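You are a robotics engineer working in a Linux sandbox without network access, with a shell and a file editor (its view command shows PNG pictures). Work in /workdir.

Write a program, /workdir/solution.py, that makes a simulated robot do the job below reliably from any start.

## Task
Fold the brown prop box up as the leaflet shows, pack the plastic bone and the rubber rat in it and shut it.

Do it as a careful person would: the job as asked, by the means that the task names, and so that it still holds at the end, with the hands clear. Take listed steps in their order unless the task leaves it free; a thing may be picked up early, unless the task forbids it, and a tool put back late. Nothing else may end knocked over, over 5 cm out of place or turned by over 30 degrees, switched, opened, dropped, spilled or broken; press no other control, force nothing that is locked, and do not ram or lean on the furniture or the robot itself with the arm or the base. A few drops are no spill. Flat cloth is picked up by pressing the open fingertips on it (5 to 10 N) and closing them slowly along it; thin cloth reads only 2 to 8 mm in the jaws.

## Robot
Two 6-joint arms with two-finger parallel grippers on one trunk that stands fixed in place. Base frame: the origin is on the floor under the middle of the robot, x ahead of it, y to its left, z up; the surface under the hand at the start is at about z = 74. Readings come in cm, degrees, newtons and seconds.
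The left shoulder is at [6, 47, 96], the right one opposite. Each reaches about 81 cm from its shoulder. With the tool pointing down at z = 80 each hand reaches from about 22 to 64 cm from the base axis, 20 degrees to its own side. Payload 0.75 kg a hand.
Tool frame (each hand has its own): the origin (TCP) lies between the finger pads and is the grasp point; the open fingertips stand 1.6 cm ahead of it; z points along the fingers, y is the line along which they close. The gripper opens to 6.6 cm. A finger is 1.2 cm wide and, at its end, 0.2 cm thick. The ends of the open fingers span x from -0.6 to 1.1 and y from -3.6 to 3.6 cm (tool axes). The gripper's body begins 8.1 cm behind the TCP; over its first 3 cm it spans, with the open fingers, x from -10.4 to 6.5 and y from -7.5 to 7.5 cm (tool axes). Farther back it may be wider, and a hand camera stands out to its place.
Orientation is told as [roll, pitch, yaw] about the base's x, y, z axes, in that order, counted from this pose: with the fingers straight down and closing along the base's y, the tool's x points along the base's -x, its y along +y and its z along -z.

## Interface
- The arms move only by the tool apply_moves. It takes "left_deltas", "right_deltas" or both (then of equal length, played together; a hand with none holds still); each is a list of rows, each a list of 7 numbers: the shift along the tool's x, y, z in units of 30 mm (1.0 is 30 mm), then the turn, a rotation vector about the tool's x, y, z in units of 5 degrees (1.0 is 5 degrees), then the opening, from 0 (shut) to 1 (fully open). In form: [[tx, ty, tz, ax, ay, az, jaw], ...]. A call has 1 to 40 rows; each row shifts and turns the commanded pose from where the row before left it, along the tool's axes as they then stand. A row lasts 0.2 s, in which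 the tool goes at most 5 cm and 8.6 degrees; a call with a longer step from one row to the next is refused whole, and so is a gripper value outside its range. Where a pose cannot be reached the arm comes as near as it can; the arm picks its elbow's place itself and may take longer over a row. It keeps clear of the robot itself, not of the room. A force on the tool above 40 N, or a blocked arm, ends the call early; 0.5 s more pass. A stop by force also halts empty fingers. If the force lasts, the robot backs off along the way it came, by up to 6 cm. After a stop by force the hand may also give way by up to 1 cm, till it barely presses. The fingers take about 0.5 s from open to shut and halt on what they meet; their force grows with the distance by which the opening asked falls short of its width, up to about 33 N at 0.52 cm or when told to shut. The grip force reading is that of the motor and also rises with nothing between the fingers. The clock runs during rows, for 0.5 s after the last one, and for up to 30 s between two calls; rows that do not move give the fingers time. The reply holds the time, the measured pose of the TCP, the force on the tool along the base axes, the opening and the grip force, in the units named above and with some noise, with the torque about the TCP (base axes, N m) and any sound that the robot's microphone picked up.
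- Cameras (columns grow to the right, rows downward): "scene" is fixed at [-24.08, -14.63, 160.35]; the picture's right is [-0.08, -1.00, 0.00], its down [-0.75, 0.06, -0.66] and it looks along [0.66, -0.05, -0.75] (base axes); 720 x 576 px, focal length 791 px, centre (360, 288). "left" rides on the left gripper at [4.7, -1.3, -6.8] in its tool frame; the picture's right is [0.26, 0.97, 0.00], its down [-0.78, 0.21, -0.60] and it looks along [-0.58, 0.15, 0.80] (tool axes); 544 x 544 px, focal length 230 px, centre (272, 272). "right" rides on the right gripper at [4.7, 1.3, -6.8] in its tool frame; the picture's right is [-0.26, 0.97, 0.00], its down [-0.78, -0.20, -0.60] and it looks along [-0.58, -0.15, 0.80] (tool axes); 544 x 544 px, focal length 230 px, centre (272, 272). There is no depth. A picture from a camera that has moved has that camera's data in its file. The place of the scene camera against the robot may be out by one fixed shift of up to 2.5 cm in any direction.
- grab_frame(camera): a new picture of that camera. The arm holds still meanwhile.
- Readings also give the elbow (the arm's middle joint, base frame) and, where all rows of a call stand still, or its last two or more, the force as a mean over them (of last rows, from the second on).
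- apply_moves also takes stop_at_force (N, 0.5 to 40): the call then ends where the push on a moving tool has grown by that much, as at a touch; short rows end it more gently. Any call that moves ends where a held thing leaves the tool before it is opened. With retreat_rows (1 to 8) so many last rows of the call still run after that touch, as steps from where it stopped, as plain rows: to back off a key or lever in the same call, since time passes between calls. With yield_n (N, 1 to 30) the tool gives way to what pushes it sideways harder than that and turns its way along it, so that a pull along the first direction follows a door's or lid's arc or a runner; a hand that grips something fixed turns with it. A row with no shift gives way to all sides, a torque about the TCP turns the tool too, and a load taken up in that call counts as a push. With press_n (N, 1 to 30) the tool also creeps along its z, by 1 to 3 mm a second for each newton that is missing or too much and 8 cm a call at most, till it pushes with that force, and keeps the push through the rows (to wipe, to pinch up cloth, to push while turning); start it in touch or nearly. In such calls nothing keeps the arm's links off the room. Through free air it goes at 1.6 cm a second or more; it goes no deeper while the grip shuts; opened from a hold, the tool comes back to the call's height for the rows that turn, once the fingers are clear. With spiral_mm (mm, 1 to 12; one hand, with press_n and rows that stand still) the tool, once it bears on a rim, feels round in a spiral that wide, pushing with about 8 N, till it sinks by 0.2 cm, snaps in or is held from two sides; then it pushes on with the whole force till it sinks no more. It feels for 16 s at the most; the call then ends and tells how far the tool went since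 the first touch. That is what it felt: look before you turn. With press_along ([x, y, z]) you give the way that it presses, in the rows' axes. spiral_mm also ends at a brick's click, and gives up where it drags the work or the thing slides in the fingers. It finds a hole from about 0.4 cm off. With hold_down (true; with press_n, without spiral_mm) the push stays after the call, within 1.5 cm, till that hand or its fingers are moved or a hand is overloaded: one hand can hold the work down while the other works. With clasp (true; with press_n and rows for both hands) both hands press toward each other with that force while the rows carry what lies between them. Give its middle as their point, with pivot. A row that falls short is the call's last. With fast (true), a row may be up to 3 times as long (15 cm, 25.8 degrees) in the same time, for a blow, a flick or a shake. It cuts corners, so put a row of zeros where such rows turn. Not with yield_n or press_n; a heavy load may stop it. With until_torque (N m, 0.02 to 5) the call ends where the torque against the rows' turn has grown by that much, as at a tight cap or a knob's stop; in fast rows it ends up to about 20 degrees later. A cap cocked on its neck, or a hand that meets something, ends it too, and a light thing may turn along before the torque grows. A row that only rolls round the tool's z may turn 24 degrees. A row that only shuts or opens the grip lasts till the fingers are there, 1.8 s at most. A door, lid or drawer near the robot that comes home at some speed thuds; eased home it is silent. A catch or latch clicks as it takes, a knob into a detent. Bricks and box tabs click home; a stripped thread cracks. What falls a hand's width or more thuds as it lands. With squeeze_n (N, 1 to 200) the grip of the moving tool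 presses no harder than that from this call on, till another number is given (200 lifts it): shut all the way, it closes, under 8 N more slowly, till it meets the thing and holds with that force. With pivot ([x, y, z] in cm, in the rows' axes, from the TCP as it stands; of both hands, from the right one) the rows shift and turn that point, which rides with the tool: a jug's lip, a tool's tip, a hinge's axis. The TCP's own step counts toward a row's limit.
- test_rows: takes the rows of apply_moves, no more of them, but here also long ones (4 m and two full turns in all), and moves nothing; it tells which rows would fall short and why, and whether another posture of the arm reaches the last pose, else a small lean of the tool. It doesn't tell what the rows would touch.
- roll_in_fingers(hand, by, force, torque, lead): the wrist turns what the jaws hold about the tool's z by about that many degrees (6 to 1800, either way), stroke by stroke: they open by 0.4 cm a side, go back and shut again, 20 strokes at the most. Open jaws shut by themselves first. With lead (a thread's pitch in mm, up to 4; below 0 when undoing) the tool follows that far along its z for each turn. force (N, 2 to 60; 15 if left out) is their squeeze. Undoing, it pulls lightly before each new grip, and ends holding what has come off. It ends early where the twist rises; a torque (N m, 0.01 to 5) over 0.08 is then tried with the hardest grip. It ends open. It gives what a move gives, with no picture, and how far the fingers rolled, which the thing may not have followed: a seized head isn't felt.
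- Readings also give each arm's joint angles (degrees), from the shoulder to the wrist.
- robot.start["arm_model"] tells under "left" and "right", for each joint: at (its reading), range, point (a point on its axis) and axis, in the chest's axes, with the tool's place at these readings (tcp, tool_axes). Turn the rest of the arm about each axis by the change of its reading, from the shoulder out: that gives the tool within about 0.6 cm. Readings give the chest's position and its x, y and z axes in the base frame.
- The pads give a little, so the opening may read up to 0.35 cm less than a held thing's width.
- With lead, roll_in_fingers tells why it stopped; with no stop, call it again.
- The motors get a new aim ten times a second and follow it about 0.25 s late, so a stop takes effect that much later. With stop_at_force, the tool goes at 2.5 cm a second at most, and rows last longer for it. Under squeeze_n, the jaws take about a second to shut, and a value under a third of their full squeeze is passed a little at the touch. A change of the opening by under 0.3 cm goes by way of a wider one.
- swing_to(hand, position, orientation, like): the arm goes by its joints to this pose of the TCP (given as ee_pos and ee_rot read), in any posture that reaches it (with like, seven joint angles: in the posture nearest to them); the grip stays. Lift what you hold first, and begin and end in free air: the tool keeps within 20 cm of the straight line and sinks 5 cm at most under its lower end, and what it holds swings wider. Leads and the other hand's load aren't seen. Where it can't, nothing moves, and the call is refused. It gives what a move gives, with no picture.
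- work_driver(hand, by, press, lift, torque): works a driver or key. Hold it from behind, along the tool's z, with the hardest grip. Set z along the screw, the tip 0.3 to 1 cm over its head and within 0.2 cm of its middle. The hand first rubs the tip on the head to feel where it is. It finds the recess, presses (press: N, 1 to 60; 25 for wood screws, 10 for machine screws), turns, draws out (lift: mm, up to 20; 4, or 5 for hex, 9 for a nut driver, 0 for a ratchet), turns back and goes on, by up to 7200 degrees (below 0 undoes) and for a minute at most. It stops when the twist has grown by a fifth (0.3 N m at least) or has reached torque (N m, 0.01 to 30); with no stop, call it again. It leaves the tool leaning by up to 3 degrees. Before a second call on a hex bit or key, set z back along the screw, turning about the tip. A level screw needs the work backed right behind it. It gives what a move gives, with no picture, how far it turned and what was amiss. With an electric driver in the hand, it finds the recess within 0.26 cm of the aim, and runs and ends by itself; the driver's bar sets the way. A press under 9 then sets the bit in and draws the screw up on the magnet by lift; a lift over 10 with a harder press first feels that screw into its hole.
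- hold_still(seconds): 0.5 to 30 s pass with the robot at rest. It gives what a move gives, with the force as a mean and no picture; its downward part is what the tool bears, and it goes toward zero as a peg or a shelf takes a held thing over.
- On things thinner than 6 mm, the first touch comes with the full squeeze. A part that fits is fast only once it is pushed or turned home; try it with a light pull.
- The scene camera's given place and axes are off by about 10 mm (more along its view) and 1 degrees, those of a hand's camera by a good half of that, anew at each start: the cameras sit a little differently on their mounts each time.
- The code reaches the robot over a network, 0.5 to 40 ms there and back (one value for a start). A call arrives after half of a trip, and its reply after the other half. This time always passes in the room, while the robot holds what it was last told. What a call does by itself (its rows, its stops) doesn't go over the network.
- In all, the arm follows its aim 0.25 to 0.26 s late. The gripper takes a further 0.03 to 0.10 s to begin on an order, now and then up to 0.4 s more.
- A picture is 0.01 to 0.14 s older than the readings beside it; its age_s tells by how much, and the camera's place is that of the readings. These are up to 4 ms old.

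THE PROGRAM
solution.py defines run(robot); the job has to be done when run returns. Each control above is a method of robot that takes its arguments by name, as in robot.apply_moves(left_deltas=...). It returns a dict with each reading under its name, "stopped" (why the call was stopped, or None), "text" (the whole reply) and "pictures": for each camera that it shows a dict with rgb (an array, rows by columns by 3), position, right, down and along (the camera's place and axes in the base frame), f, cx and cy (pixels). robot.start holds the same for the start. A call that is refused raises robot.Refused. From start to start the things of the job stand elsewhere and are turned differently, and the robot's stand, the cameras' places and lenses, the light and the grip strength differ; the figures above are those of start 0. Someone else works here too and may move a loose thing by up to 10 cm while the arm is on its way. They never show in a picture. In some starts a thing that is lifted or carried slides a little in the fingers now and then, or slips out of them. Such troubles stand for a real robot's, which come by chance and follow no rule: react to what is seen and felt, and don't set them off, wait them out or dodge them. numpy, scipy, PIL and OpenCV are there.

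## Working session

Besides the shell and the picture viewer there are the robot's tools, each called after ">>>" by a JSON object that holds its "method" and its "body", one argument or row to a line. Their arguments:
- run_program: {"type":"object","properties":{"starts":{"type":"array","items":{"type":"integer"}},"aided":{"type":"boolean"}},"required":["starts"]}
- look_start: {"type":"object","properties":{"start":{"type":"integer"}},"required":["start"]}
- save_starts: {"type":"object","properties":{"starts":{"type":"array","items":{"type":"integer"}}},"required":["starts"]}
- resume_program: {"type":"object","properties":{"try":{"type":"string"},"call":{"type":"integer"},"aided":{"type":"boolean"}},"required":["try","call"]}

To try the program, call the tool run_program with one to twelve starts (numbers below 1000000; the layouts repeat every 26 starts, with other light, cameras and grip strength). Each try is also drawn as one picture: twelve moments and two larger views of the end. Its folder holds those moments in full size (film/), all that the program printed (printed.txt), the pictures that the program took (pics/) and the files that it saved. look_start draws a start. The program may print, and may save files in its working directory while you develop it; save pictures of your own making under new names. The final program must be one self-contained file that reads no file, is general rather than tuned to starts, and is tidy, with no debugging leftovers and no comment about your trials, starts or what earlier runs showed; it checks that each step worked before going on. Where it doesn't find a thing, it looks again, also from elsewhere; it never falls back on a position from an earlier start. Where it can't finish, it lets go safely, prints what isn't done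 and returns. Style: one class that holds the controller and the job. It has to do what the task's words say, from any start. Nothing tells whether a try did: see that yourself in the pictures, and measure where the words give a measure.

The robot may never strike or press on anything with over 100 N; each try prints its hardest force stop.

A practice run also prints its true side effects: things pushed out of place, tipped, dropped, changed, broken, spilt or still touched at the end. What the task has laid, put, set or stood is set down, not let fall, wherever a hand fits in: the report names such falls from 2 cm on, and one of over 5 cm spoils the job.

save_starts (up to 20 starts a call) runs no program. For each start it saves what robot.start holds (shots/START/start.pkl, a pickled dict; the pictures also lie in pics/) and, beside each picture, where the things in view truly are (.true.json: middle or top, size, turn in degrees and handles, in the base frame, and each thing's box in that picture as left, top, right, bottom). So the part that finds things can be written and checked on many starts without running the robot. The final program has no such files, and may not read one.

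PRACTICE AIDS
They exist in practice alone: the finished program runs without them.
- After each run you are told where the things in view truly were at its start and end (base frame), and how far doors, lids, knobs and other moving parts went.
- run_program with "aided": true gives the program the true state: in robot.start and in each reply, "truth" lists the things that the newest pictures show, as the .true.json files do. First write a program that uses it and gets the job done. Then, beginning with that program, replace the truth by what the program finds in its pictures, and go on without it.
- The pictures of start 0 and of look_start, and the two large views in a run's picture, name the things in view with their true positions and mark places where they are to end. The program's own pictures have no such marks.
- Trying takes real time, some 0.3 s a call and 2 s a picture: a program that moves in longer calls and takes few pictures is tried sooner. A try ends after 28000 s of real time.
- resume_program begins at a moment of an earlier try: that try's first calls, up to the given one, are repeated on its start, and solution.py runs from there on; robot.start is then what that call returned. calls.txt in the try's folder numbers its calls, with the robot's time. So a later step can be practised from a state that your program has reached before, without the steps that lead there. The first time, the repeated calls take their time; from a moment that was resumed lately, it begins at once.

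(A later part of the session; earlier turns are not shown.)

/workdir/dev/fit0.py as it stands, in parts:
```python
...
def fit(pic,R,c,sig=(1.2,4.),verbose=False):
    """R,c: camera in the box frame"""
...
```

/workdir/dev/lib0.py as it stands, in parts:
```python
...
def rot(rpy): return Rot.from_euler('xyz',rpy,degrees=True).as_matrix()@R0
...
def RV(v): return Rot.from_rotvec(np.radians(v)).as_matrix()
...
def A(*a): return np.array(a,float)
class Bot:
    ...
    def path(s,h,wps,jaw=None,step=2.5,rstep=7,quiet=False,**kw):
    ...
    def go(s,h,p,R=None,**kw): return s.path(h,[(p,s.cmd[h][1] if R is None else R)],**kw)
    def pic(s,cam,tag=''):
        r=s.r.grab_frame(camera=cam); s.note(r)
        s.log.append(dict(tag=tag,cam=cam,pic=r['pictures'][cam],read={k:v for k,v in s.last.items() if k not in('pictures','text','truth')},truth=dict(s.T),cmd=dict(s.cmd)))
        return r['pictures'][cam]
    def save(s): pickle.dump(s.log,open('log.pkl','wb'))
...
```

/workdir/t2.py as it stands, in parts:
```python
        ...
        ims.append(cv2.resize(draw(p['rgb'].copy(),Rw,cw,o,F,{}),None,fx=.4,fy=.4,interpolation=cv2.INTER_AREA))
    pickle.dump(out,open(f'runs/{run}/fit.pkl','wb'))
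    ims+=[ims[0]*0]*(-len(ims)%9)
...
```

```bash
cd /workdir; cat > dev/e2.py <<'E'
def run(robot):
    b=Bot(robot); s=robot.start['pictures']['scene']
    b.go('left',A(30,32,102),rot([0,0,0]))
    c=s['position']+s['along']*42+s['right']*3
    z=s['right']; 
    R=np.array([s['along'],np.cross(z,s['along']),z]).T
    b.go('right',A(38,-35,112),rot([0,0,0]))
    b.go('right',A(42,-40,108),rot([0,-50,0]))
    b.go('right',c+z*4,R)
    for jaw in (1,0):
        for a in (0,-90,-180) if jaw else (-180,-90,0):
            b.go('right',c+z*4,R@RV([0,0,a]),jaw=jaw); b.go('right',c+z*4);b.pic('scene'); b.pic('right')
    b.save()
E
cat dev/lib0.py dev/e2.py > solution.py
```

```text
(no output)
```

>>> {"method": "run_program", "body": {
  "starts": [9]
}}

```text
start 9: the program ran to its end; ended at 27 s after 28 calls; force stops 0; side effects: none; picture: runs/005_start9/film.png
truly, at the start (base frame, cm): brown prop box middle [44.4, -9.3, 74.1], turned -150.0 degrees; plastic bone middle [42.6, 21.9, 75.2], turned -133.0 degrees; brown prop box inside top [44.5, -9.5, 74.3], turned -150.0 degrees; rubber rat middle [55.4, 20.6, 75.3], turned -78.0 degrees; brown prop box inner wall middle [36.2, 5.2, 74.1], turned to 0.0 degrees (shut 90.0, open 0.0); brown prop box wall top middle [37.5, 2.8, 74.1], turned to -0.0 degrees (shut 90.0, open 0.0); brown prop box left front ear middle [48.1, 5.7, 74.1], turned to -0.0 degrees (shut 90.0, open 0.0); brown prop box front wall middle [38.9, 0.3, 74.1], turned to -0.0 degrees (shut 90.0, open 0.0); brown prop box right front ear middle [29.6, -4.8, 74.1], turned to -0.0 degrees (shut 90.0, open 0.0); brown prop box right side middle [35.2, -14.6, 74.1], turned to 0.0 degrees (shut 90.0, open 0.0);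 brown prop box left side middle [53.7, -4.1, 74.1], turned to 0.0 degrees (shut 90.0, open 0.0); brown prop box right back ear middle [40.7, -24.2, 74.1], turned to 0.0 degrees (shut 90.0, open 0.0); brown prop box back wall middle [49.9, -19.0, 74.1], turned to -0.0 degrees (shut 90.0, open 0.0)
truly, at the end (base frame, cm): brown prop box middle [44.4, -9.3, 74.1], turned -150.0 degrees; plastic bone middle [42.6, 21.9, 75.2], turned -133.0 degrees; brown prop box inside top [44.5, -9.5, 74.3], turned -150.0 degrees; rubber rat middle [55.4, 20.6, 75.3], turned -78.0 degrees; brown prop box right lid wing middle [47.0, -33.2, 74.1], turned to 0.0 degrees (shut 90.0, open 0.0); brown prop box lid flap middle [60.2, -37.0, 74.1], turned to 0.0 degrees (shut 90.0, open 0.0); brown prop box lid middle [55.2, -28.2, 74.1], turned to 0.0 degrees (shut 90.0, open 0.0); brown prop box right back ear middle [40.7, -24.2, 74.1], turned to 0.0 degrees (shut 90.0, open 0.0); brown prop box inner wall middle [36.2, 5.2, 74.1], turned to 0.0 degrees (shut 90.0, open 0.0); brown prop box back wall middle [49.9, -19.0, 74.1], turned to -0.0 degrees (shut 90.0, open 0.0); brown prop box wall top middle [37.5, 2.8, 74.1], turned to -0.0 degrees (shut 90.0, open 0.0); brown prop box left lid wing middle [63.7, -23.8, 74.1], turned to 0.0 degrees (shut 90.0, open 0.0); brown prop box left front ear middle [48.1, 5.7, 74.1], turned to -0.0 degrees (shut 90.0, open 0.0); brown prop box front wall middle [38.9, 0.3, 74.1], turned to -0.0 degrees (shut 90.0, open 0.0); long spider leg middle [75.7, -65.7, 80.1], turned 0.0 degrees
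truly, parts that move: brown prop box inner wall turns from 90 (shut) to 0 (open) degrees: 0 at the start, 0 to 0 on the way, 0 at the end; brown prop box wall top turns from 90 (shut) to 0 (open) degrees: -0 at the start, -0 to -0 on the way, -0 at the end; brown prop box left front ear turns from 90 (shut) to 0 (open) degrees: -0 at the start, -0 to -0 on the way, -0 at the end; brown prop box front wall turns from 90 (shut) to 0 (open) degrees: -0 at the start, -0 to -0 on the way, -0 at the end; brown prop box right front ear turns from 90 (shut) to 0 (open) degrees: -0 at the start, -0 to -0 on the way, -0 at the end; brown prop box right side turns from 90 (shut) to 0 (open) degrees: 0 at the start, 0 to 0 on the way, 0 at the end; brown prop box left side turns from 90 (shut) to 0 (open) degrees: 0 at the start, 0 to 0 on the way, 0 at the end; brown prop box right back ear turns from 90 (shut) to 0 (open) degrees: 0 at the start, 0 to 0 on the way, 0 at the end
1.9 l cmd [ 30.  32. 102.] err [ 0.34 -0.25 -0.26] [ 0.2  0.2 -0.2] F [11.8, -7.8, 3.5] 
4.8 r cmd [ 38. -35. 112.] err [ 0.14  0.09 -0.97] [ 0.   1.2 -0.1] F [2.4, 0.8, -6.1] 
7.0 r cmd [ 42. -40. 108.] err [ 0.1   0.11 -0.4 ] [ 0.7  1.2 -0.2] F [12.0, 4.5, 5.7] 
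8.7 r cmd [ 53.3  -43.52 107.92] err [-6.    1.81  0.52] [-24.4  19.9  10.5] F [3.3, -1.5, 1.4] ["right hand out of reach, approached as far as the arm can: row 5 (row 5: the arm can't take that pose from this posture; short by 0.4 cm and 2.0 degrees)"]
9.4 r cmd [ 53.3  -43.52 107.92] err [-6.    1.81  0.51] [-25.3  19.8  10.8] F [3.2, -2.0, 1.5] ['left_mean force: [8.74, -6.2, 0.44]', 'right_mean force: [2.77, -2.1, 1.95]']
10.1 r cmd [ 53.3  -43.52 107.92] err [-6.01  1.81  0.47] [-25.3  19.8  10.7] F [2.0, -1.8, 2.0] ['left_mean force: [8.43, -6.04, 0.81]', 'right_mean force: [2.49, -1.67, 1.88]']
13.2 r cmd [ 53.3  -43.52 107.92] err [-6.04  1.89  0.32] [-25.1  19.5  10.7] F [1.2, 1.8, 1.2] 
13.9 r cmd [ 53.3  -43.52 107.92] err [-6.05  1.91  0.3 ] [-25.5  19.5  10.9] F [1.2, 2.7, 1.3] ['left_mean force: [5.25, -3.88, -1.46]', 'right_mean force: [1.13, 1.62, 1.2]']
17.1 r cmd [ 53.3  -43.52 107.92] err [-6.06  1.84  0.2 ] [-24.8  19.7  10.7] F [1.0, -2.8, 0.8] 
17.8 r cmd [ 53.3  -43.52 107.92] err [-6.06  1.84  0.18] [-24.7  19.7  10.7] F [1.0, -2.5, 0.1] ['left_mean force: [4.82, -3.49, -1.49]', 'right_mean force: [1.37, -2.07, 0.57]']
18.9 r cmd [ 53.3  -43.52 107.92] err [-6.06  1.82  0.18] [-25.2  19.6  10.7] F [1.2, 0.4, 2.4] ['left_mean force: [4.8, -3.31, -1.3]', 'right_mean force: [1.08, -1.43, 0.98]']
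19.6 r cmd [ 53.3  -43.52 107.92] err [-6.06  1.82  0.17] [-25.1  19.7  10.7] F [1.6, -0.8, 1.4] ['left_mean force: [4.39, -3.15, -0.87]', 'right_mean force: [1.18, -0.55, 1.5]']
22.8 r cmd [ 53.3  -43.52 107.92] err [-6.11  1.8   0.02] [-25.7  20.   10.7] F [-4.2, -2.9, -0.3] 
23.4 r cmd [ 53.3  -43.52 107.92] err [-6.12  1.8  -0.01] [-25.2  20.2  10.7] F [-3.6, -2.1, -0.4] ['left_mean force: [4.48, -2.75, -0.72]', 'right_mean force: [-4.57, -2.45, -1.15]']
26.6 r cmd [ 53.3  -43.52 107.92] err [-6.11  1.84 -0.01] [-25.5  20.1  10.8] F [-3.9, 0.7, -0.3] 
27.3 r cmd [ 53.3  -43.52 107.92] err [-6.1   1.84 -0.01] [-25.4  20.1  10.9] F [-3.2, 0.7, 1.0] ['left_mean force: [3.96, -2.87, -0.85]', 'right_mean force: [-2.36, 0.86, 0.39]']
```

```bash
cd /workdir; cat > t4.py <<'E'
import sys,pickle; sys.path.insert(0,'dev')
from t3 import *
L=[e for e in pickle.load(open('runs/005_start9/log.pkl','rb')) if e['cam']=='scene']
ims=[]
for e,mode in ((L[0],'y'),(L[1],'x'),(L[4],'x'),(L[5],'y')):
    p=e['pic']; R=rot(e['read']['right_ee_rot']); t=np.array(e['read']['right_ee_pos'])
    K=np.array([[p['f'],0,p['cx']-.5],[0,p['f'],p['cy']-.5],[0,0,1]]); Rc=np.array([p['right'],p['down'],p['along']])
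    S=25; u=R[:,2]; v=R[:,1] if mode=='y' else R[:,0]
    print(R.T@(t-p['position']))
    Hm=K@Rc@np.array([u/S,-v/S,t-u*22+v*12-p['position']]).T
    im=cv2.warpPerspective(p['rgb'],Hm,(27*S,24*S),flags=cv2.INTER_CUBIC|cv2.WARP_INVERSE_MAP)
    im=(255*(im/255.)**.6).astype(np.uint8)[...,::-1].copy()
    for a in range(27):
        for b in range(24): cv2.circle(im,(a*S,b*S),2 if (a==22 or b==12) else 1,(0,0,255),-1)
    ims.append(im)
cv2.imwrite('v/a.png',np.vstack([np.hstack(ims[:2]),np.hstack(ims[2:])]))
E
python3 t4.py
```

```text
[35.28 20.68 13.37]
[-20.78  35.42  13.42]
[-20.46  35.68  13.51]
[35.57 20.6  13.67]
```

View /workdir/v/a.png

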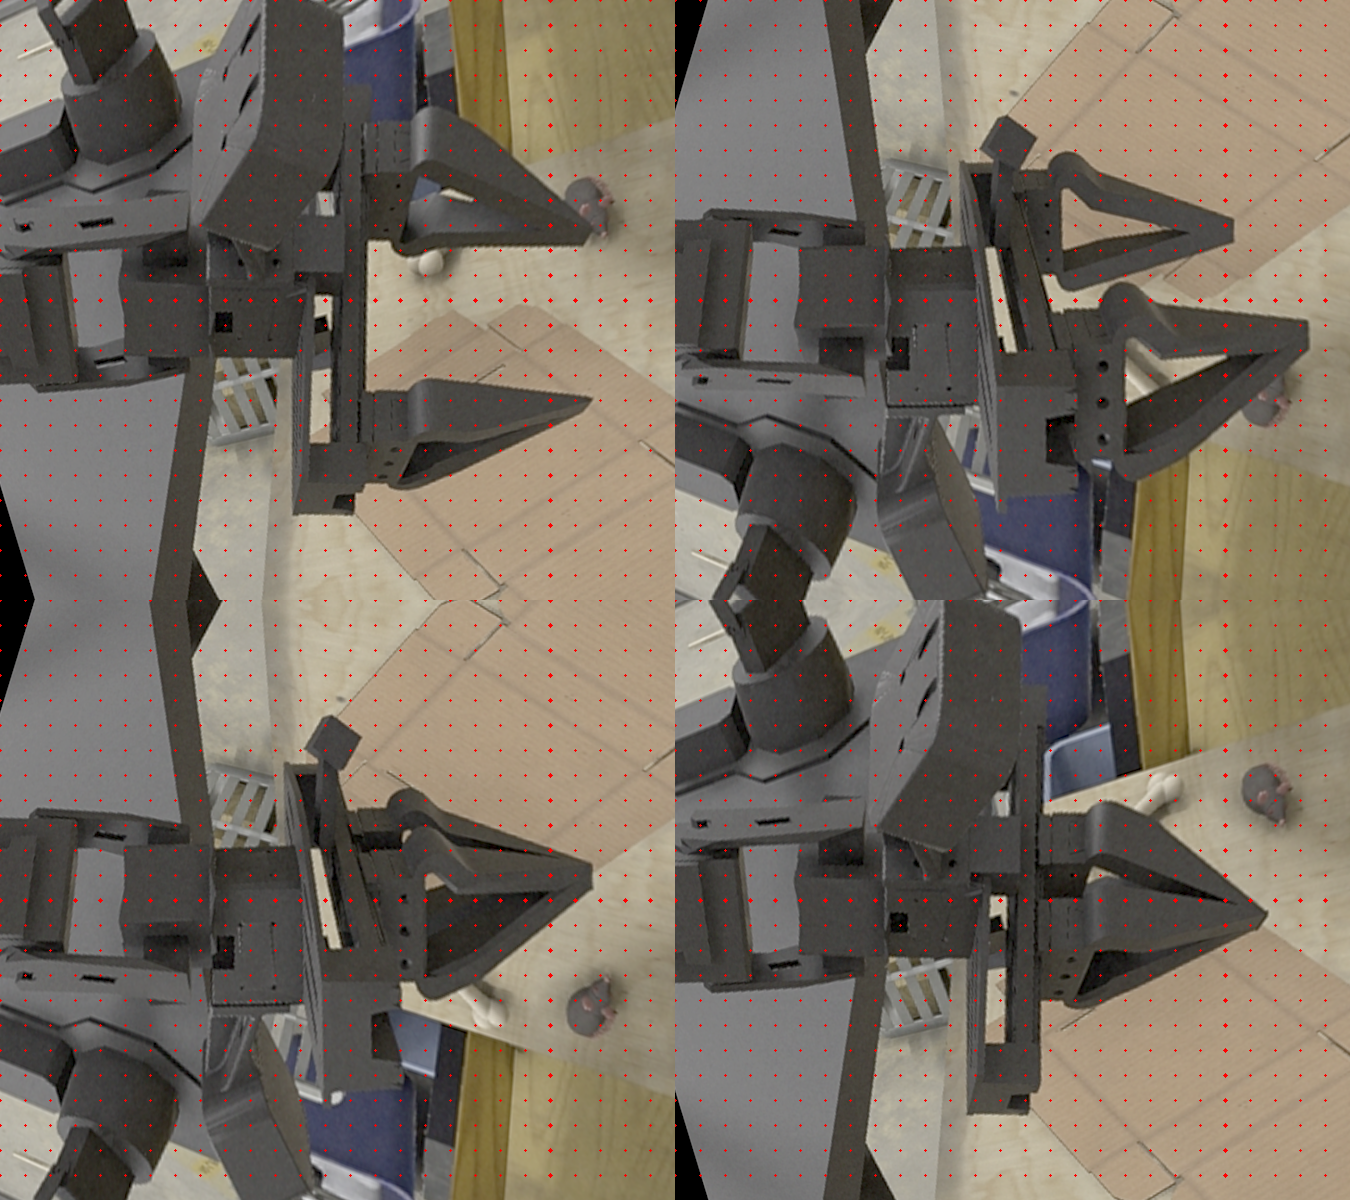

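```bash
cd /workdir; cat > dev/lib1.py <<'E'
import numpy as np, pickle, time, cv2, os
from scipy.spatial.transform import Rotation as Rot
np.set_printoptions(precision=2,suppress=True,linewidth=170)
R0=np.diag([-1.,1,-1]); CT=np.array([[0,0,1],[0,1,0],[-1,0,0.]])
def rot(rpy): return Rot.from_euler('xyz',rpy,degrees=True).as_matrix()@R0
def rpy(R): return Rot.from_matrix(R@R0).as_euler('xyz',degrees=True)
def RV(v): return cv2.Rodrigues(np.radians(np.array(v,float)))[0]
def VR(R): return np.degrees(Rot.from_matrix(R).as_rotvec())
def A(*a): return np.array(a,float)
def unit(v): v=np.array(v,float); return v/np.linalg.norm(v)
def RX(a): return RV([a,0,0])
def RY(a): return RV([0,a,0])
def RZ(a): return RV([0,0,a])
SG={'left':-1,'right':1}; L1,L2,L3,EL=30.59,30.0,19.97,78.69
LIM=np.array([[-175,175],[-104,70],[2,178],[-175,175],[-105,126],[-175,175.]])
def shoulder(h): return A(6,-47*SG[h],96.01)
def fk(h,q):
    Ra=RZ(q[0]); e=shoulder(h)+L1*(Ra@RY(q[1]-EL))[:,0]; Rf=Ra@RY(q[1]+q[2]-90); w=e+L2*Rf[:,0]
    R4=Rf@RX(q[3]); R5=R4@RY(q[4]); R=R5@RX(q[5])@CT
    return w+L3*R[:,2],R,np.array([[0,0,1],Ra[:,1],Ra[:,1],Rf[:,0],R4[:,1],R5[:,0]]),np.array([shoulder(h),shoulder(h),e,w,w,w])
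def ik(h,p,R,near=None):
    d=p-L3*R[:,2]-shoulder(h); r=np.linalg.norm(d)
    if r>L1+L2-.02: return None
    el=np.degrees(np.arcsin(d[2]/r)+np.arccos((L1**2+r*r-L2**2)/(2*L1*r))); bend=np.degrees(np.arccos((r*r-L1**2-L2**2)/(2*L1*L2)))
    q=A(np.degrees(np.arctan2(d[1],d[0])),EL-el,bend+90-EL,0,0,0)
    M=(RZ(q[0])@RY(q[1]+q[2]-90)).T@R@CT.T
    q[3:]=np.degrees([np.arctan2(M[1,0],-M[2,0]),np.arccos(np.clip(M[0,0],-1,1)),np.arctan2(M[0,1],M[0,2])])
    if near is not None:
        alt=q*[1,1,1,1,-1,1]+[0,0,0,180,0,180]
        c=[near+(x-near+180)%360-180 for x in (q,alt)]
        q=min(c,key=lambda x:abs(x-near).sum())
    return q
def margin(q): return -99 if q is None else min((q-LIM[:,0]).min(),(LIM[:,1]-q).min())
def readq(h,r):
    s=SG[h]; q=np.array(r[h+'_joint angles'])[[0,1,3,4,5,6]]*[s,1,1,s,1,s]
    k=ik(h,np.array(r[h+'_ee_pos']),rot(r[h+'_ee_rot']),q)
    return q if k is None or abs(k-q).max()>3 else k
STD=('clock','ee_pos','ee_rot','force','torque','grip_width','grip_force','joint angles','elbow','chest position','chest axes','mean force')
class Bot:
    def __init__(s,robot):
        s.r=robot; s.last=robot.start; s.log=[]; s.T={}; s.out=open('log.txt','w'); s.calls=0
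        s.q={h:readq(h,s.last) for h in SG}
        s.cmd={h:s.meas(h) for h in SG}
        s.jaw={h:min(1,s.last[h+'_grip_width']/6.59) for h in SG}
        s.note(robot.start)
    def say(s,*a): print(*a,file=s.out,flush=True)
    def note(s,r):
        for t in r.get('truth',[]): s.T[t['name'].replace('brown prop box ','')]=t
    def meas(s,h): return np.array(s.last[h+'_ee_pos']),rot(s.last[h+'_ee_rot'])
    def rows(s,h,wps,jaw,step,rstep):
        p0,Ra=s.cmd[h]; rows=[]
        for p,R in wps:
            p=np.array(p,float); rv=VR(Ra.T@R)
            n=int(max(1,np.ceil(np.linalg.norm(p-p0)/step-1e-6),np.ceil(np.linalg.norm(rv)/rstep-1e-6)))
            for i in range(n):
                rows.append([float(x) for x in list(Ra.T@(p-p0)/n/3)+list(rv/n/5)+[jaw]])
                Ra=Ra@RV(rv/n)
                q=ik(h,p0+(p-p0)*(i+1)/n,Ra,s.q[h])
                if margin(q)<1: s.say('UNREACHABLE',h,p,q)
                else: s.q[h]=q
            p0=p;Ra=R
        s.cmd[h]=(p0,Ra)
        return rows
    def path(s,h,wps,jaw=None,step=3,rstep=8,quiet=False,**kw):
        if jaw is not None: s.jaw[h]=jaw
        rows=s.rows(h,wps,s.jaw[h],step,rstep)
        for i in range(0,len(rows),40):
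            r=s.r.apply_moves(**{h+'_deltas':rows[i:i+40]},**kw); s.last=r; s.note(r); s.calls+=1
            if r['stopped']: break
        p,R=s.meas(h)
        extra=[l for l in r['text'].split('\n') if l.split(':')[0].replace('left_','').replace('right_','') not in STD and 'allow a turn' not in l]
        if not quiet or extra: s.say(f"#{s.calls} {r['clock']:.1f}",h[0],'cmd',s.cmd[h][0],'err',p-s.cmd[h][0],VR(R@s.cmd[h][1].T).round(1),'F',r[h+'_force'],extra or '')
        if r['stopped'] or 'out of reach' in r['text']: s.cmd[h]=(p,R); s.q[h]=readq(h,r)
        return r
    def go(s,h,p,R=None,**kw): return s.path(h,[(p,s.cmd[h][1] if R is None else R)],**kw)
    def travel(s,h,p,R,zmin=None,**kw):
        q0=s.q[h]; q1=ik(h,p,R); n=int(abs(q1-q0).max()/5)+1
        wps=[fk(h,q0+(q1-q0)*(i+1)/n)[:2] for i in range(n)]
        return s.path(h,wps,**kw)
    def pic(s,cam,tag=''):
        r=s.r.grab_frame(camera=cam); s.note(r); s.calls+=1
        s.log.append(dict(tag=tag,cam=cam,pic=r['pictures'][cam],read={k:v for k,v in s.last.items() if k not in('pictures','text','truth')},truth=dict(s.T),cmd=dict(s.cmd)))
        return r['pictures'][cam]
    def save(s): pickle.dump(s.log,open('log.pkl','wb'))
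    def frame(s):
        b=s.T['brown prop box']; return A(*b['centre'][:2],74),RZ(b['yaw']+180)
E
cat > dev/e3.py <<'E'
def run(robot):
    b=Bot(robot); o,F=b.frame()
    rng=np.random.default_rng(2)
    park={'left':A(28,34,102),'right':A(28,-42,102)}
    for h,oth in (('left','right'),('right','left')):
        b.travel(oth,park[oth],rot([0,0,0]))
        k=0
        while k<45:
            yaw=rng.uniform(-180,180); tilt=rng.uniform(0,45); az=rng.uniform(0,2*np.pi)
            R=RV(tilt*A(np.sin(az),-np.cos(az),0))@rot([0,0,yaw])
            look=R@A(-.35,0,.93)
            if look[2]>-.7: continue
            hgt=rng.uniform(8,15)
            tgt=o+F@A(rng.uniform(-8,4),rng.uniform(-10,12),0)
            p=tgt-look/abs(look[2])*hgt*.7; p[2]=74+hgt
            q=ik(h,p,R)
            if margin(q)<8 or q[4]<20 or abs(q[3])>100 or q[2]<25 or p[0]<25: continue
            if min(fk(h,b.q[h]+(q-b.q[h])*t)[0][2] for t in np.linspace(0,1,8))<81: continue
            b.travel(h,p,R,jaw=1); b.pic(h); k+=1
        b.travel(h,park[h],rot([0,0,0]))
    b.save()
E
cat dev/lib1.py dev/e3.py > solution.py; python3 - <<'E'
exec(open('/workdir/dev/lib1.py').read())
for e in pickle.load(open('/workdir/runs/004_start5/log.pkl','rb'))[::6]:
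    h=e['cam'];s=SG[h];r=e['read']
    print(np.array(r[h+'_joint angles'])[[0,1,3,4,5,6]]*[s,1,1,s,1,s]-ik(h,np.array(r[h+'_ee_pos']),rot(r[h+'_ee_rot'])))
E
```

```text
[ 0.01  0.34 -0.58 -0.03  0.27 -0.1 ]
[-0.01  0.05 -0.03  0.03 -0.01  0.02]
[-0.02  0.08 -0.11  0.02  0.07 -0.02]
[ 0.02  0.01 -0.1  -0.06 -0.02  0.08]
[-0.11  0.02 -0.13  0.    0.19 -0.09]
[ 0.04  0.1  -0.04  0.01  0.08 -0.05]
[-0.03  0.03 -0.13  0.06  0.02  0.05]
[-0.03  0.06 -0.17  0.34  0.04 -0.46]
```

>>> {"method": "run_program", "body": {
  "starts": [1,16],
  "aided": true
}}

```text
start 1: the program ran to its end; ended at 481 s after 197 calls; force stops 0; side effects: none; picture: runs/006_start1/film.png
truly, at the start (base frame, cm): brown prop box middle [38.3, -3.8, 74.1], turned 178.0 degrees; plastic bone middle [53.4, 24.5, 75.2], turned -149.0 degrees; brown prop box inside top [38.3, -4.0, 74.3], turned 178.0 degrees; rubber rat middle [65.6, 14.7, 75.3], turned 86.0 degrees; brown prop box right side middle [27.7, -3.5, 74.1], turned to 0.0 degrees (shut 90.0, open 0.0); brown prop box right back ear middle [27.4, -14.6, 74.1], turned to 0.0 degrees (shut 90.0, open 0.0); brown prop box back wall middle [38.0, -14.9, 74.1], turned to -0.0 degrees (shut 90.0, open 0.0); brown prop box right front ear middle [28.0, 7.7, 74.1], turned to -0.0 degrees (shut 90.0, open 0.0); brown prop box front wall middle [38.6, 7.3, 74.1], turned to -0.0 degrees (shut 90.0, open 0.0); brown prop box right lid wing middle [28.1, -25.6, 74.1], turned to 0.0 degrees (shut 90.0, open 0.0); brown prop box wall top middle [38.6, 10.1, 74.1], turned to -0.0 degrees (shut 90.0, open 0.0); brown prop box lid middle [37.7, -25.5, 74.1], turned to 0.0 degrees (shut 90.0, open 0.0); brown prop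 box left side middle [48.9, -4.1, 74.1], turned to 0.0 degrees (shut 90.0, open 0.0); brown prop box left back ear middle [48.6, -15.1, 74.1], turned to 0.0 degrees (shut 90.0, open 0.0); brown prop box inner wall middle [38.7, 12.9, 74.1], turned to 0.0 degrees (shut 90.0, open 0.0); brown prop box left front ear middle [49.2, 7.2, 74.1], turned to -0.0 degrees (shut 90.0, open 0.0)
truly, at the end (base frame, cm): brown prop box middle [38.3, -3.8, 74.1], turned 178.0 degrees; plastic bone middle [53.4, 24.5, 75.2], turned -149.0 degrees; brown prop box inside top [38.3, -4.0, 74.3], turned 178.0 degrees; rubber rat middle [65.6, 14.7, 75.3], turned 86.0 degrees; brown prop box lid flap middle [37.4, -35.6, 74.1], turned to 0.0 degrees (shut 90.0, open 0.0); brown prop box right lid wing middle [28.1, -25.6, 74.1], turned to 0.0 degrees (shut 90.0, open 0.0); brown prop box lid middle [37.7, -25.5, 74.1], turned to 0.0 degrees (shut 90.0, open 0.0); brown prop box inner wall middle [38.7, 12.9, 74.1], turned to 0.0 degrees (shut 90.0, open 0.0); brown prop box left lid wing middle [47.3, -26.1, 74.1], turned to 0.0 degrees (shut 90.0, open 0.0); brown prop box wall top middle [38.6, 10.1, 74.1], turned to -0.0 degrees (shut 90.0, open 0.0); brown prop box right front ear middle [28.0, 7.7, 74.1], turned to -0.0 degrees (shut 90.0, open 0.0); brown prop box right back ear middle [27.4, -14.6, 74.1], turned to 0.0 degrees (shut 90.0, open 0.0); brown prop box back wall middle [38.0, -14.9, 74.1], turned to -0.0 degrees (shut 90.0, open 0.0); brown prop box front wall middle [38.6, 7.3, 74.1], turned to -0.0 degrees (shut 90.0, open 0.0); brown prop box left back ear middle [48.6, -15.1, 74.1], turned to 0.0 degrees (shut 90.0, open 0.0); brown prop box left front ear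 middle [49.2, 7.2, 74.1], turned to -0.0 degrees (shut 90.0, open 0.0)
truly, parts that move: brown prop box right side turns from 90 (shut) to 0 (open) degrees: 0 at the start, 0 to 0 on the way, 0 at the end; brown prop box right back ear turns from 90 (shut) to 0 (open) degrees: 0 at the start, 0 to 0 on the way, 0 at the end; brown prop box back wall turns from 90 (shut) to 0 (open) degrees: -0 at the start, -0 to -0 on the way, -0 at the end; brown prop box right front ear turns from 90 (shut) to 0 (open) degrees: -0 at the start, -0 to -0 on the way, -0 at the end; brown prop box front wall turns from 90 (shut) to 0 (open) degrees: -0 at the start, -0 to -0 on the way, -0 at the end; brown prop box right lid wing turns from 90 (shut) to 0 (open) degrees: 0 at the start, 0 to 0 on the way, 0 at the end; brown prop box wall top turns from 90 (shut) to 0 (open) degrees: -0 at the start, -0 to -0 on the way, -0 at the end; brown prop box lid turns from 90 (shut) to 0 (open) degrees: 0 at the start, 0 to 0 on the way, 0 at the end

start 16: the program ran to its end; ended at 465 s after 199 calls; force stops 0; side effects: none; picture: runs/006_start16/film.png
truly, at the start (base frame, cm): brown prop box middle [39.0, -0.9, 74.1], turned -176.0 degrees; plastic bone middle [54.9, 22.8, 75.2], turned 74.0 degrees; brown prop box inside top [39.0, -1.1, 74.3], turned -176.0 degrees; rubber rat middle [67.6, 25.3, 75.3], turned 7.0 degrees; brown prop box right back ear middle [29.3, -12.7, 74.1], turned to 0.0 degrees (shut 90.0, open 0.0); brown prop box right side middle [28.4, -1.7, 74.1], turned to -0.0 degrees (shut 90.0, open 0.0); brown prop box inner wall middle [37.7, 15.7, 74.1], turned to 0.0 degrees (shut 90.0, open 0.0); brown prop box wall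 top middle [37.9, 13.0, 74.1], turned to -0.0 degrees (shut 90.0, open 0.0); brown prop box back wall middle [39.8, -12.0, 74.1], turned to -0.0 degrees (shut 90.0, open 0.0); brown prop box front wall middle [38.1, 10.2, 74.1], turned to -0.0 degrees (shut 90.0, open 0.0); brown prop box right lid wing middle [31.1, -23.6, 74.1], turned to 0.0 degrees (shut 90.0, open 0.0); brown prop box right front ear middle [27.6, 9.5, 74.1], turned to -0.0 degrees (shut 90.0, open 0.0); brown prop box left front ear middle [48.7, 11.1, 74.1], turned to -0.0 degrees (shut 90.0, open 0.0); brown prop box lid middle [40.7, -22.5, 74.1], turned to 0.0 degrees (shut 90.0, open 0.0); brown prop box left back ear middle [50.4, -11.1, 74.1], turned to 0.0 degrees (shut 90.0, open 0.0); brown prop box left side middle [49.6, -0.1, 74.1], turned to 0.0 degrees (shut 90.0, open 0.0)
truly, at the end (base frame, cm): brown prop box middle [39.0, -0.9, 74.1], turned -176.0 degrees; plastic bone middle [54.9, 22.8, 75.2], turned 74.0 degrees; brown prop box inside top [39.0, -1.1, 74.3], turned -176.0 degrees; rubber rat middle [67.6, 25.3, 75.3], turned 7.0 degrees; brown prop box lid flap middle [41.4, -32.7, 74.1], turned to 0.0 degrees (shut 90.0, open 0.0); brown prop box right lid wing middle [31.1, -23.6, 74.1], turned to 0.0 degrees (shut 90.0, open 0.0); brown prop box inner wall middle [37.7, 15.7, 74.1], turned to 0.0 degrees (shut 90.0, open 0.0); brown prop box lid middle [40.7, -22.5, 74.1], turned to 0.0 degrees (shut 90.0, open 0.0); brown prop box wall top middle [37.9, 13.0, 74.1], turned to -0.0 degrees (shut 90.0, open 0.0); brown prop box right front ear middle [27.6, 9.5, 74.1], turned to -0.0 degrees (shut 90.0, open 0.0); brown prop box front wall middle [38.1, 10.2, 74.1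], turned to -0.0 degrees (shut 90.0, open 0.0); brown prop box right back ear middle [29.3, -12.7, 74.1], turned to 0.0 degrees (shut 90.0, open 0.0); brown prop box left lid wing middle [50.3, -22.1, 74.1], turned to 0.0 degrees (shut 90.0, open 0.0); brown prop box left front ear middle [48.7, 11.1, 74.1], turned to -0.0 degrees (shut 90.0, open 0.0); brown prop box back wall middle [39.8, -12.0, 74.1], turned to -0.0 degrees (shut 90.0, open 0.0)
truly, parts that move: brown prop box right back ear turns from 90 (shut) to 0 (open) degrees: 0 at the start, 0 to 0 on the way, 0 at the end; brown prop box right side turns from 90 (shut) to 0 (open) degrees: -0 at the start, -0 to -0 on the way, -0 at the end; brown prop box inner wall turns from 90 (shut) to 0 (open) degrees: 0 at the start, 0 to 0 on the way, 0 at the end; brown prop box wall top turns from 90 (shut) to 0 (open) degrees: -0 at the start, -0 to -0 on the way, -0 at the end; brown prop box back wall turns from 90 (shut) to 0 (open) degrees: -0 at the start, -0 to -0 on the way, -0 at the end; brown prop box front wall turns from 90 (shut) to 0 (open) degrees: -0 at the start, -0 to -0 on the way, -0 at the end; brown prop box right lid wing turns from 90 (shut) to 0 (open) degrees: 0 at the start, 0 to 0 on the way, 0 at the end; brown prop box right front ear turns from 90 (shut) to 0 (open) degrees: -0 at the start, -0 to -0 on the way, -0 at the end
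```

```bash
cd /workdir; python3 t2.py 006_start1 006_start16 > /dev/null 2>&1; cat > t5.py <<'E'
import sys,pickle; sys.path.insert(0,'dev')
from lib1 import *
def grav(p,R,ax,pt):
    ms=[(0.8,(pt[1]+pt[2])/2+(pt[2]-pt[1])*.2,1),(0.32,(pt[2]+pt[3])/2,2),(0.41,pt[3]-ax[3]*4,3),(0.12,p-R[:,2]*15,4),(0.6,p+R@A(-1.,0,-11),5)]
    return np.array([sum(m*9.81*ax[j]@np.cross(c-pt[j],[0,0,-1])/100 for m,c,k in ms if k>=j) for j in range(6)])
def plot(x,y,c,lab,w=320,hh=240,yl=4):
    im=np.full((hh,w,3),255,np.uint8); xl=abs(x).max()*1.05+1e-9
    cv2.line(im,(w//2,0),(w//2,hh),(200,200,200)); 
    for k in range(-4,5): cv2.line(im,(0,int(hh/2-k/yl*hh/2)),(w,int(hh/2-k/yl*hh/2)),(220,220,220))
    for a,b,cc in zip(x,y,c): cv2.circle(im,(int(w/2+a/xl*w/2),int(hh/2-b/yl*hh/2)),3,(255,0,0) if cc>0 else (0,0,255),-1)
    cv2.putText(im,f'{lab} +-{xl:.2f}',(3,14),0,.45,(0,0,0)); cv2.rectangle(im,(0,0),(w-1,hh-1),(0,0,0)); return im
ims=[]
for run in sys.argv[1:]:
  D=pickle.load(open(f'runs/{run}/fit.pkl','rb'))
  for h in SG:
    rows=[];prev=None
    for e in D:
        if e['cam']!=h: continue
        q=readq(h,e['read']); p,R,ax,pt=fk(h,q); dq=q-(q if prev is None else prev); prev=q
        if not e['n']>120: continue
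        y=np.r_[e['cw']-e['c'],VR(e['Rw'].T@e['Rc'])]
        Jq=np.vstack([np.cross(ax,e['c']-pt).T*np.pi/180,ax.T]); Jm=np.kron(np.eye(2),R)
        C=np.linalg.inv(e['H']+1e-3*np.eye(6))+np.diag([.02**2]*3+[.05**2]*3)
        rows.append((y,C,Jq,Jm,grav(p,R,ax,pt),dq,q))
    sj=A(.1,.2,.2,1,1,1)
    X=[np.hstack([r[2],r[3]]) for r in rows]; Wt=[np.linalg.inv(r[1]+r[2]@np.diag(sj**2)@r[2].T) for r in rows]
    pr=A(*[3]*6,.5,.5,.5,1,1,1)
    th=np.linalg.solve(np.diag(1/pr**2)+sum(x.T@w@x for x,w in zip(X,Wt)),sum(x.T@w@r[0] for x,w,r in zip(X,Wt,rows)))
    dj=np.array([np.diag((2*sj)**2)@r[2].T@np.linalg.inv(r[1]+r[2]@np.diag((2*sj)**2)@r[2].T)@(r[0]-x@th) for x,r in zip(X,rows)])
    tau=np.array([r[4] for r in rows]); dq=np.array([r[5] for r in rows]); q=np.array([r[6] for r in rows])
    print(run,h,len(rows),th,dj.std(0))
    ims.append(np.hstack([plot(tau[:,j] if j else dq[:,0],dj[:,j],dq[:,j],f'{h} j{j+1}') for j in range(6)]))
cv2.imwrite('v/a.png',np.vstack(ims))
E
python3 t5.py 006_start1 006_start16
```

```text
006_start1 left 44 [-0.44  0.17 -0.31  0.86  0.06  0.56  0.04 -0.07  0.24 -0.1   0.25  0.11] [0.08 0.09 0.1  0.15 0.14 0.17]
006_start1 right 45 [-0.77  0.61 -1.02  0.59  2.1   1.55 -0.47 -0.09  0.35  0.11  0.13  0.13] [0.09 0.09 0.18 0.3  0.17 0.38]
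006_start16 left 44 [-0.65  0.11 -0.3   1.2  -0.25  1.    0.1  -0.45 -0.69 -0.18  0.51  0.24] [0.08 0.08 0.09 0.15 0.11 0.18]
006_start16 right 45 [-0.6   0.34 -0.75  0.82  1.65  0.04  0.34  0.02  0.25 -0.01 -0.22  0.11] [0.08 0.08 0.15 0.2  0.18 0.27]
```

View /workdir/v/a.png

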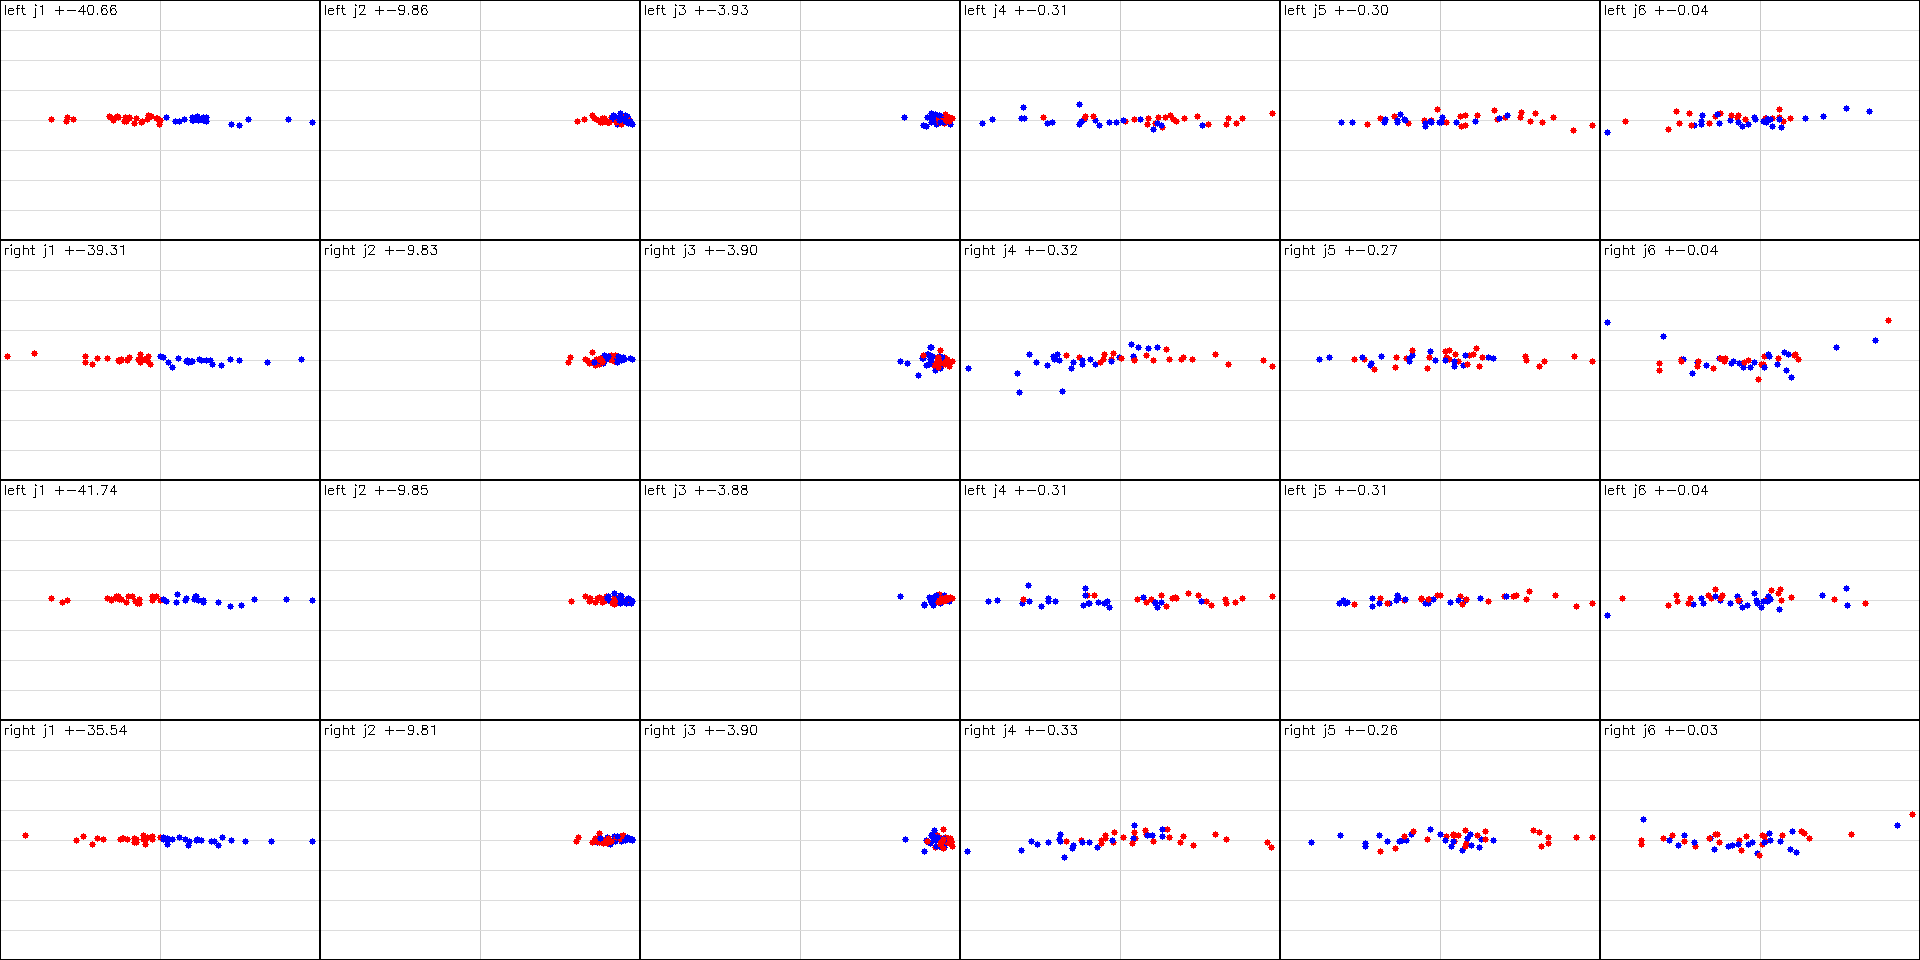

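```bash
cd /workdir; cat > t6.py <<'E'
import sys,pickle; sys.path.insert(0,'dev')
from lib1 import *
exec(open('t5.py').read().split('def plot')[0].split('import *')[1])
names=['om','omg','omk','omc','omcg','omcC','oma','omag','omacg','omacgt','omacgtd','omacgtdC']
tab={}
for run in sys.argv[1:]:
  D=pickle.load(open(f'runs/{run}/fit.pkl','rb'))
  for h in SG:
    rows=[];prev=None
    for e in D:
        if e['cam']!=h: continue
        q=readq(h,e['read']); p,R,ax,pt=fk(h,q); dq=q-(q if prev is None else prev); prev=q
        if not e['n']>120: continue
        y=np.r_[e['cw']-e['c'],VR(e['Rw'].T@e['Rc'])]
        scr=lambda ax,pt:np.vstack([np.cross(ax,e['c']-pt).T*np.pi/180,np.array(ax).T])
        Jq=scr(ax,pt); Jm=np.kron(np.eye(2),R)
        C=np.linalg.inv(e['H']+1e-3*np.eye(6))+np.diag([.02**2]*3+[.05**2]*3)
        r=np.radians(q); tau=grav(p,R,ax,pt)
        n=np.cross
        Ja=scr(np.array([[1,0,0],[0,1,0],n(ax[0],ax[1]),unit(pt[2]-pt[1]),n(unit(pt[2]-pt[1]),ax[1]),n(ax[2],ax[3]),n(ax[3],ax[4]),n(ax[4],ax[5])]),pt[[0,0,1,2,2,2,3,3]])
        Jt=np.vstack([np.array([[1,0,0],[0,1,0],[0,0,1],unit(pt[2]-pt[1]),ax[3],ax[1],ax[5]]).T,np.zeros((3,7))])
        B={'o':(Jq,[2]*6),'m':(Jm,[.5]*3+[1]*3),'g':(Jq*tau,[.2,.2,.4,2,2,2]),'k':(Jq*r,[1]*6),'c':(np.hstack([Jq*np.sin(r),Jq*np.cos(r)]),[.7]*12),'C':(np.hstack([Jq*np.sin(2*r),Jq*np.cos(2*r)]),[.4]*12),'a':(Ja,[.5]*8),'t':(Jt,[.2]*7),'d':(Jq*np.sign(dq),[.1]*6)}
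        rows.append((y,C,B,R))
    for name in names:
        X=[np.hstack([r[2][k][0] for k in name]) for r in rows]; pr=np.concatenate([rows[0][2][k][1] for k in name]); Wt=[np.linalg.inv(r[1]) for r in rows]; Y=[r[0] for r in rows]
        Hh=np.diag(1/pr**2)+sum(x.T@w@x for x,w in zip(X,Wt)); th=np.linalg.solve(Hh,sum(x.T@w@y for x,w,y in zip(X,Wt,Y)))
        chi=sum((y-x@th)@w@(y-x@th) for x,y,w in zip(X,Y,Wt))
        ev=chi+(th**2/pr**2).sum()+np.linalg.slogdet(Hh*np.outer(pr,pr))[1]
        tab.setdefault(name,[]).append((chi/6/len(rows),ev))
        if name in('omcg',): print(run,h,name,th)
for n in names: print(f'{n:10s}',np.array(tab[n])[:,0],np.array(tab[n])[:,1].round())
E
python3 t6.py 006_start1 006_start16 004_start5 004_start15
```

```text
006_start1 left omcg [-0.41 -0.02  0.47  1.08 -0.21  0.51  0.04 -0.09  0.23 -0.07  0.25  0.09 -0.02 -0.37  0.13  0.03  0.12 -0.05 -0.2   0.15  0.4  -0.11  0.09  0.03  0.    0.03 -0.26  0.09
  0.38 -0.31]
006_start1 right omcg [-1.46  1.34 -1.14  0.84  1.65  1.34 -0.44 -0.06  0.19  0.06  0.16  0.38  0.4  -0.21  0.06 -0.17  0.13 -0.05  0.72 -0.27 -0.03 -0.3   0.02  0.01  0.   -0.04  0.08 -0.86
 -0.24 -0.34]
006_start16 left omcg [-0.69  0.2   0.01  1.42 -0.31  0.83  0.11 -0.46 -0.76 -0.14  0.53  0.35 -0.12 -0.34  0.07 -0.04 -0.05 -0.05 -0.18  0.11  0.32 -0.14 -0.04  0.04  0.    0.01 -0.12  0.16
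  0.44 -1.21]
006_start16 right omcg [-0.78  0.4  -0.83  0.88  1.2   0.2   0.36  0.03  0.14 -0.1  -0.16  0.09  0.09  0.17 -0.13 -0.2   0.02 -0.09  0.36  0.33  0.07 -0.22  0.22  0.01  0.   -0.06  0.14 -0.66
 -0.36 -0.11]
004_start5 left omcg [ 0.55  2.12 -0.88 -0.55  4.46 -0.19  0.11  0.    0.25 -0.76  0.11 -0.11 -0.49  0.4  -0.82 -0.19 -2.54 -0.03 -0.37 -0.7  -0.08  0.12 -0.94 -0.18  0.   -0.18  0.43 -0.06
 -2.47  4.96]
004_start5 right omcg [-0.59 -0.51  0.55  1.05  0.33 -0.45 -0.34 -0.61  0.98 -0.11 -0.54  0.08  0.27 -0.15 -0.02 -0.39 -0.07 -0.03  0.1   0.03  0.14 -0.11 -0.14  0.04  0.    0.04 -0.12 -0.68
  0.26 -0.95]
004_start15 left omcg [ 1.02  0.43 -0.26 -2.42  0.33  1.68 -0.97  0.22  0.42 -0.31 -0.95  0.4  -0.07  0.02  0.06  0.17 -0.1   0.07 -0.41  0.07  0.17 -0.08  0.13  0.01  0.   -0.04 -0.06  0.24
 -0.28 -0.43]
004_start15 right omcg [ 0.44 -0.76  1.14 -0.28 -2.29  0.41 -0.28  0.29  0.28  0.1   0.08 -0.26  0.43  0.35 -0.1   0.11 -0.08  0.11  0.07 -0.52 -0.23 -0.   -0.4   0.05  0.    0.08 -0.    0.63
  0.25 -4.6 ]
om         [ 0.95  1.65  0.97  1.59 14.55  1.2   0.48  4.01] [ 353.  552.  364.  533. 2016.  258.  121.  625.]
omg        [ 0.93  1.46  0.91  1.46 11.76  1.05  0.46  2.08] [ 373.  525.  373.  522. 1701.  263.  136.  397.]
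omk        [ 0.85  1.37  0.83  1.36 12.13  0.96  0.38  1.9 ] [ 370.  517.  368.  513. 1732.  264.  141.  385.]
omc        [0.85 1.3  0.81 1.33 6.21 0.91 0.37 1.87] [384. 517. 378. 520. 976. 270. 145. 395.]
omcg       [0.82 1.26 0.78 1.3  5.67 0.85 0.36 1.7 ] [392. 522. 387. 528. 932. 277. 151. 392.]
omcC       [0.82 1.23 0.75 1.29 5.73 0.84 0.34 1.66] [404. 530. 392. 540. 933. 285. 155. 393.]
oma        [0.7  1.28 0.68 1.14 9.36 0.84 0.4  3.51] [ 325.  491.  325.  450. 1393.  243.  137.  593.]
omag       [0.69 1.11 0.65 1.02 7.23 0.73 0.39 1.72] [ 346.  468.  339.  441. 1148.  251.  150.  382.]
omacg      [0.6  0.92 0.55 0.87 4.45 0.58 0.29 1.36] [370. 464. 360. 448. 790. 270. 163. 377.]
omacgt     [0.56 0.43 0.51 0.6  4.33 0.46 0.27 0.45] [374. 352. 364. 389. 789. 265. 165. 268.]
omacgtd    [0.53 0.41 0.47 0.5  4.18 0.44 0.22 0.42] [391. 374. 378. 391. 788. 280. 170. 283.]
omacgtdC   [0.51 0.39 0.46 0.48 3.9  0.41 0.21 0.39] [413. 397. 401. 413. 766. 297. 179. 299.]
```

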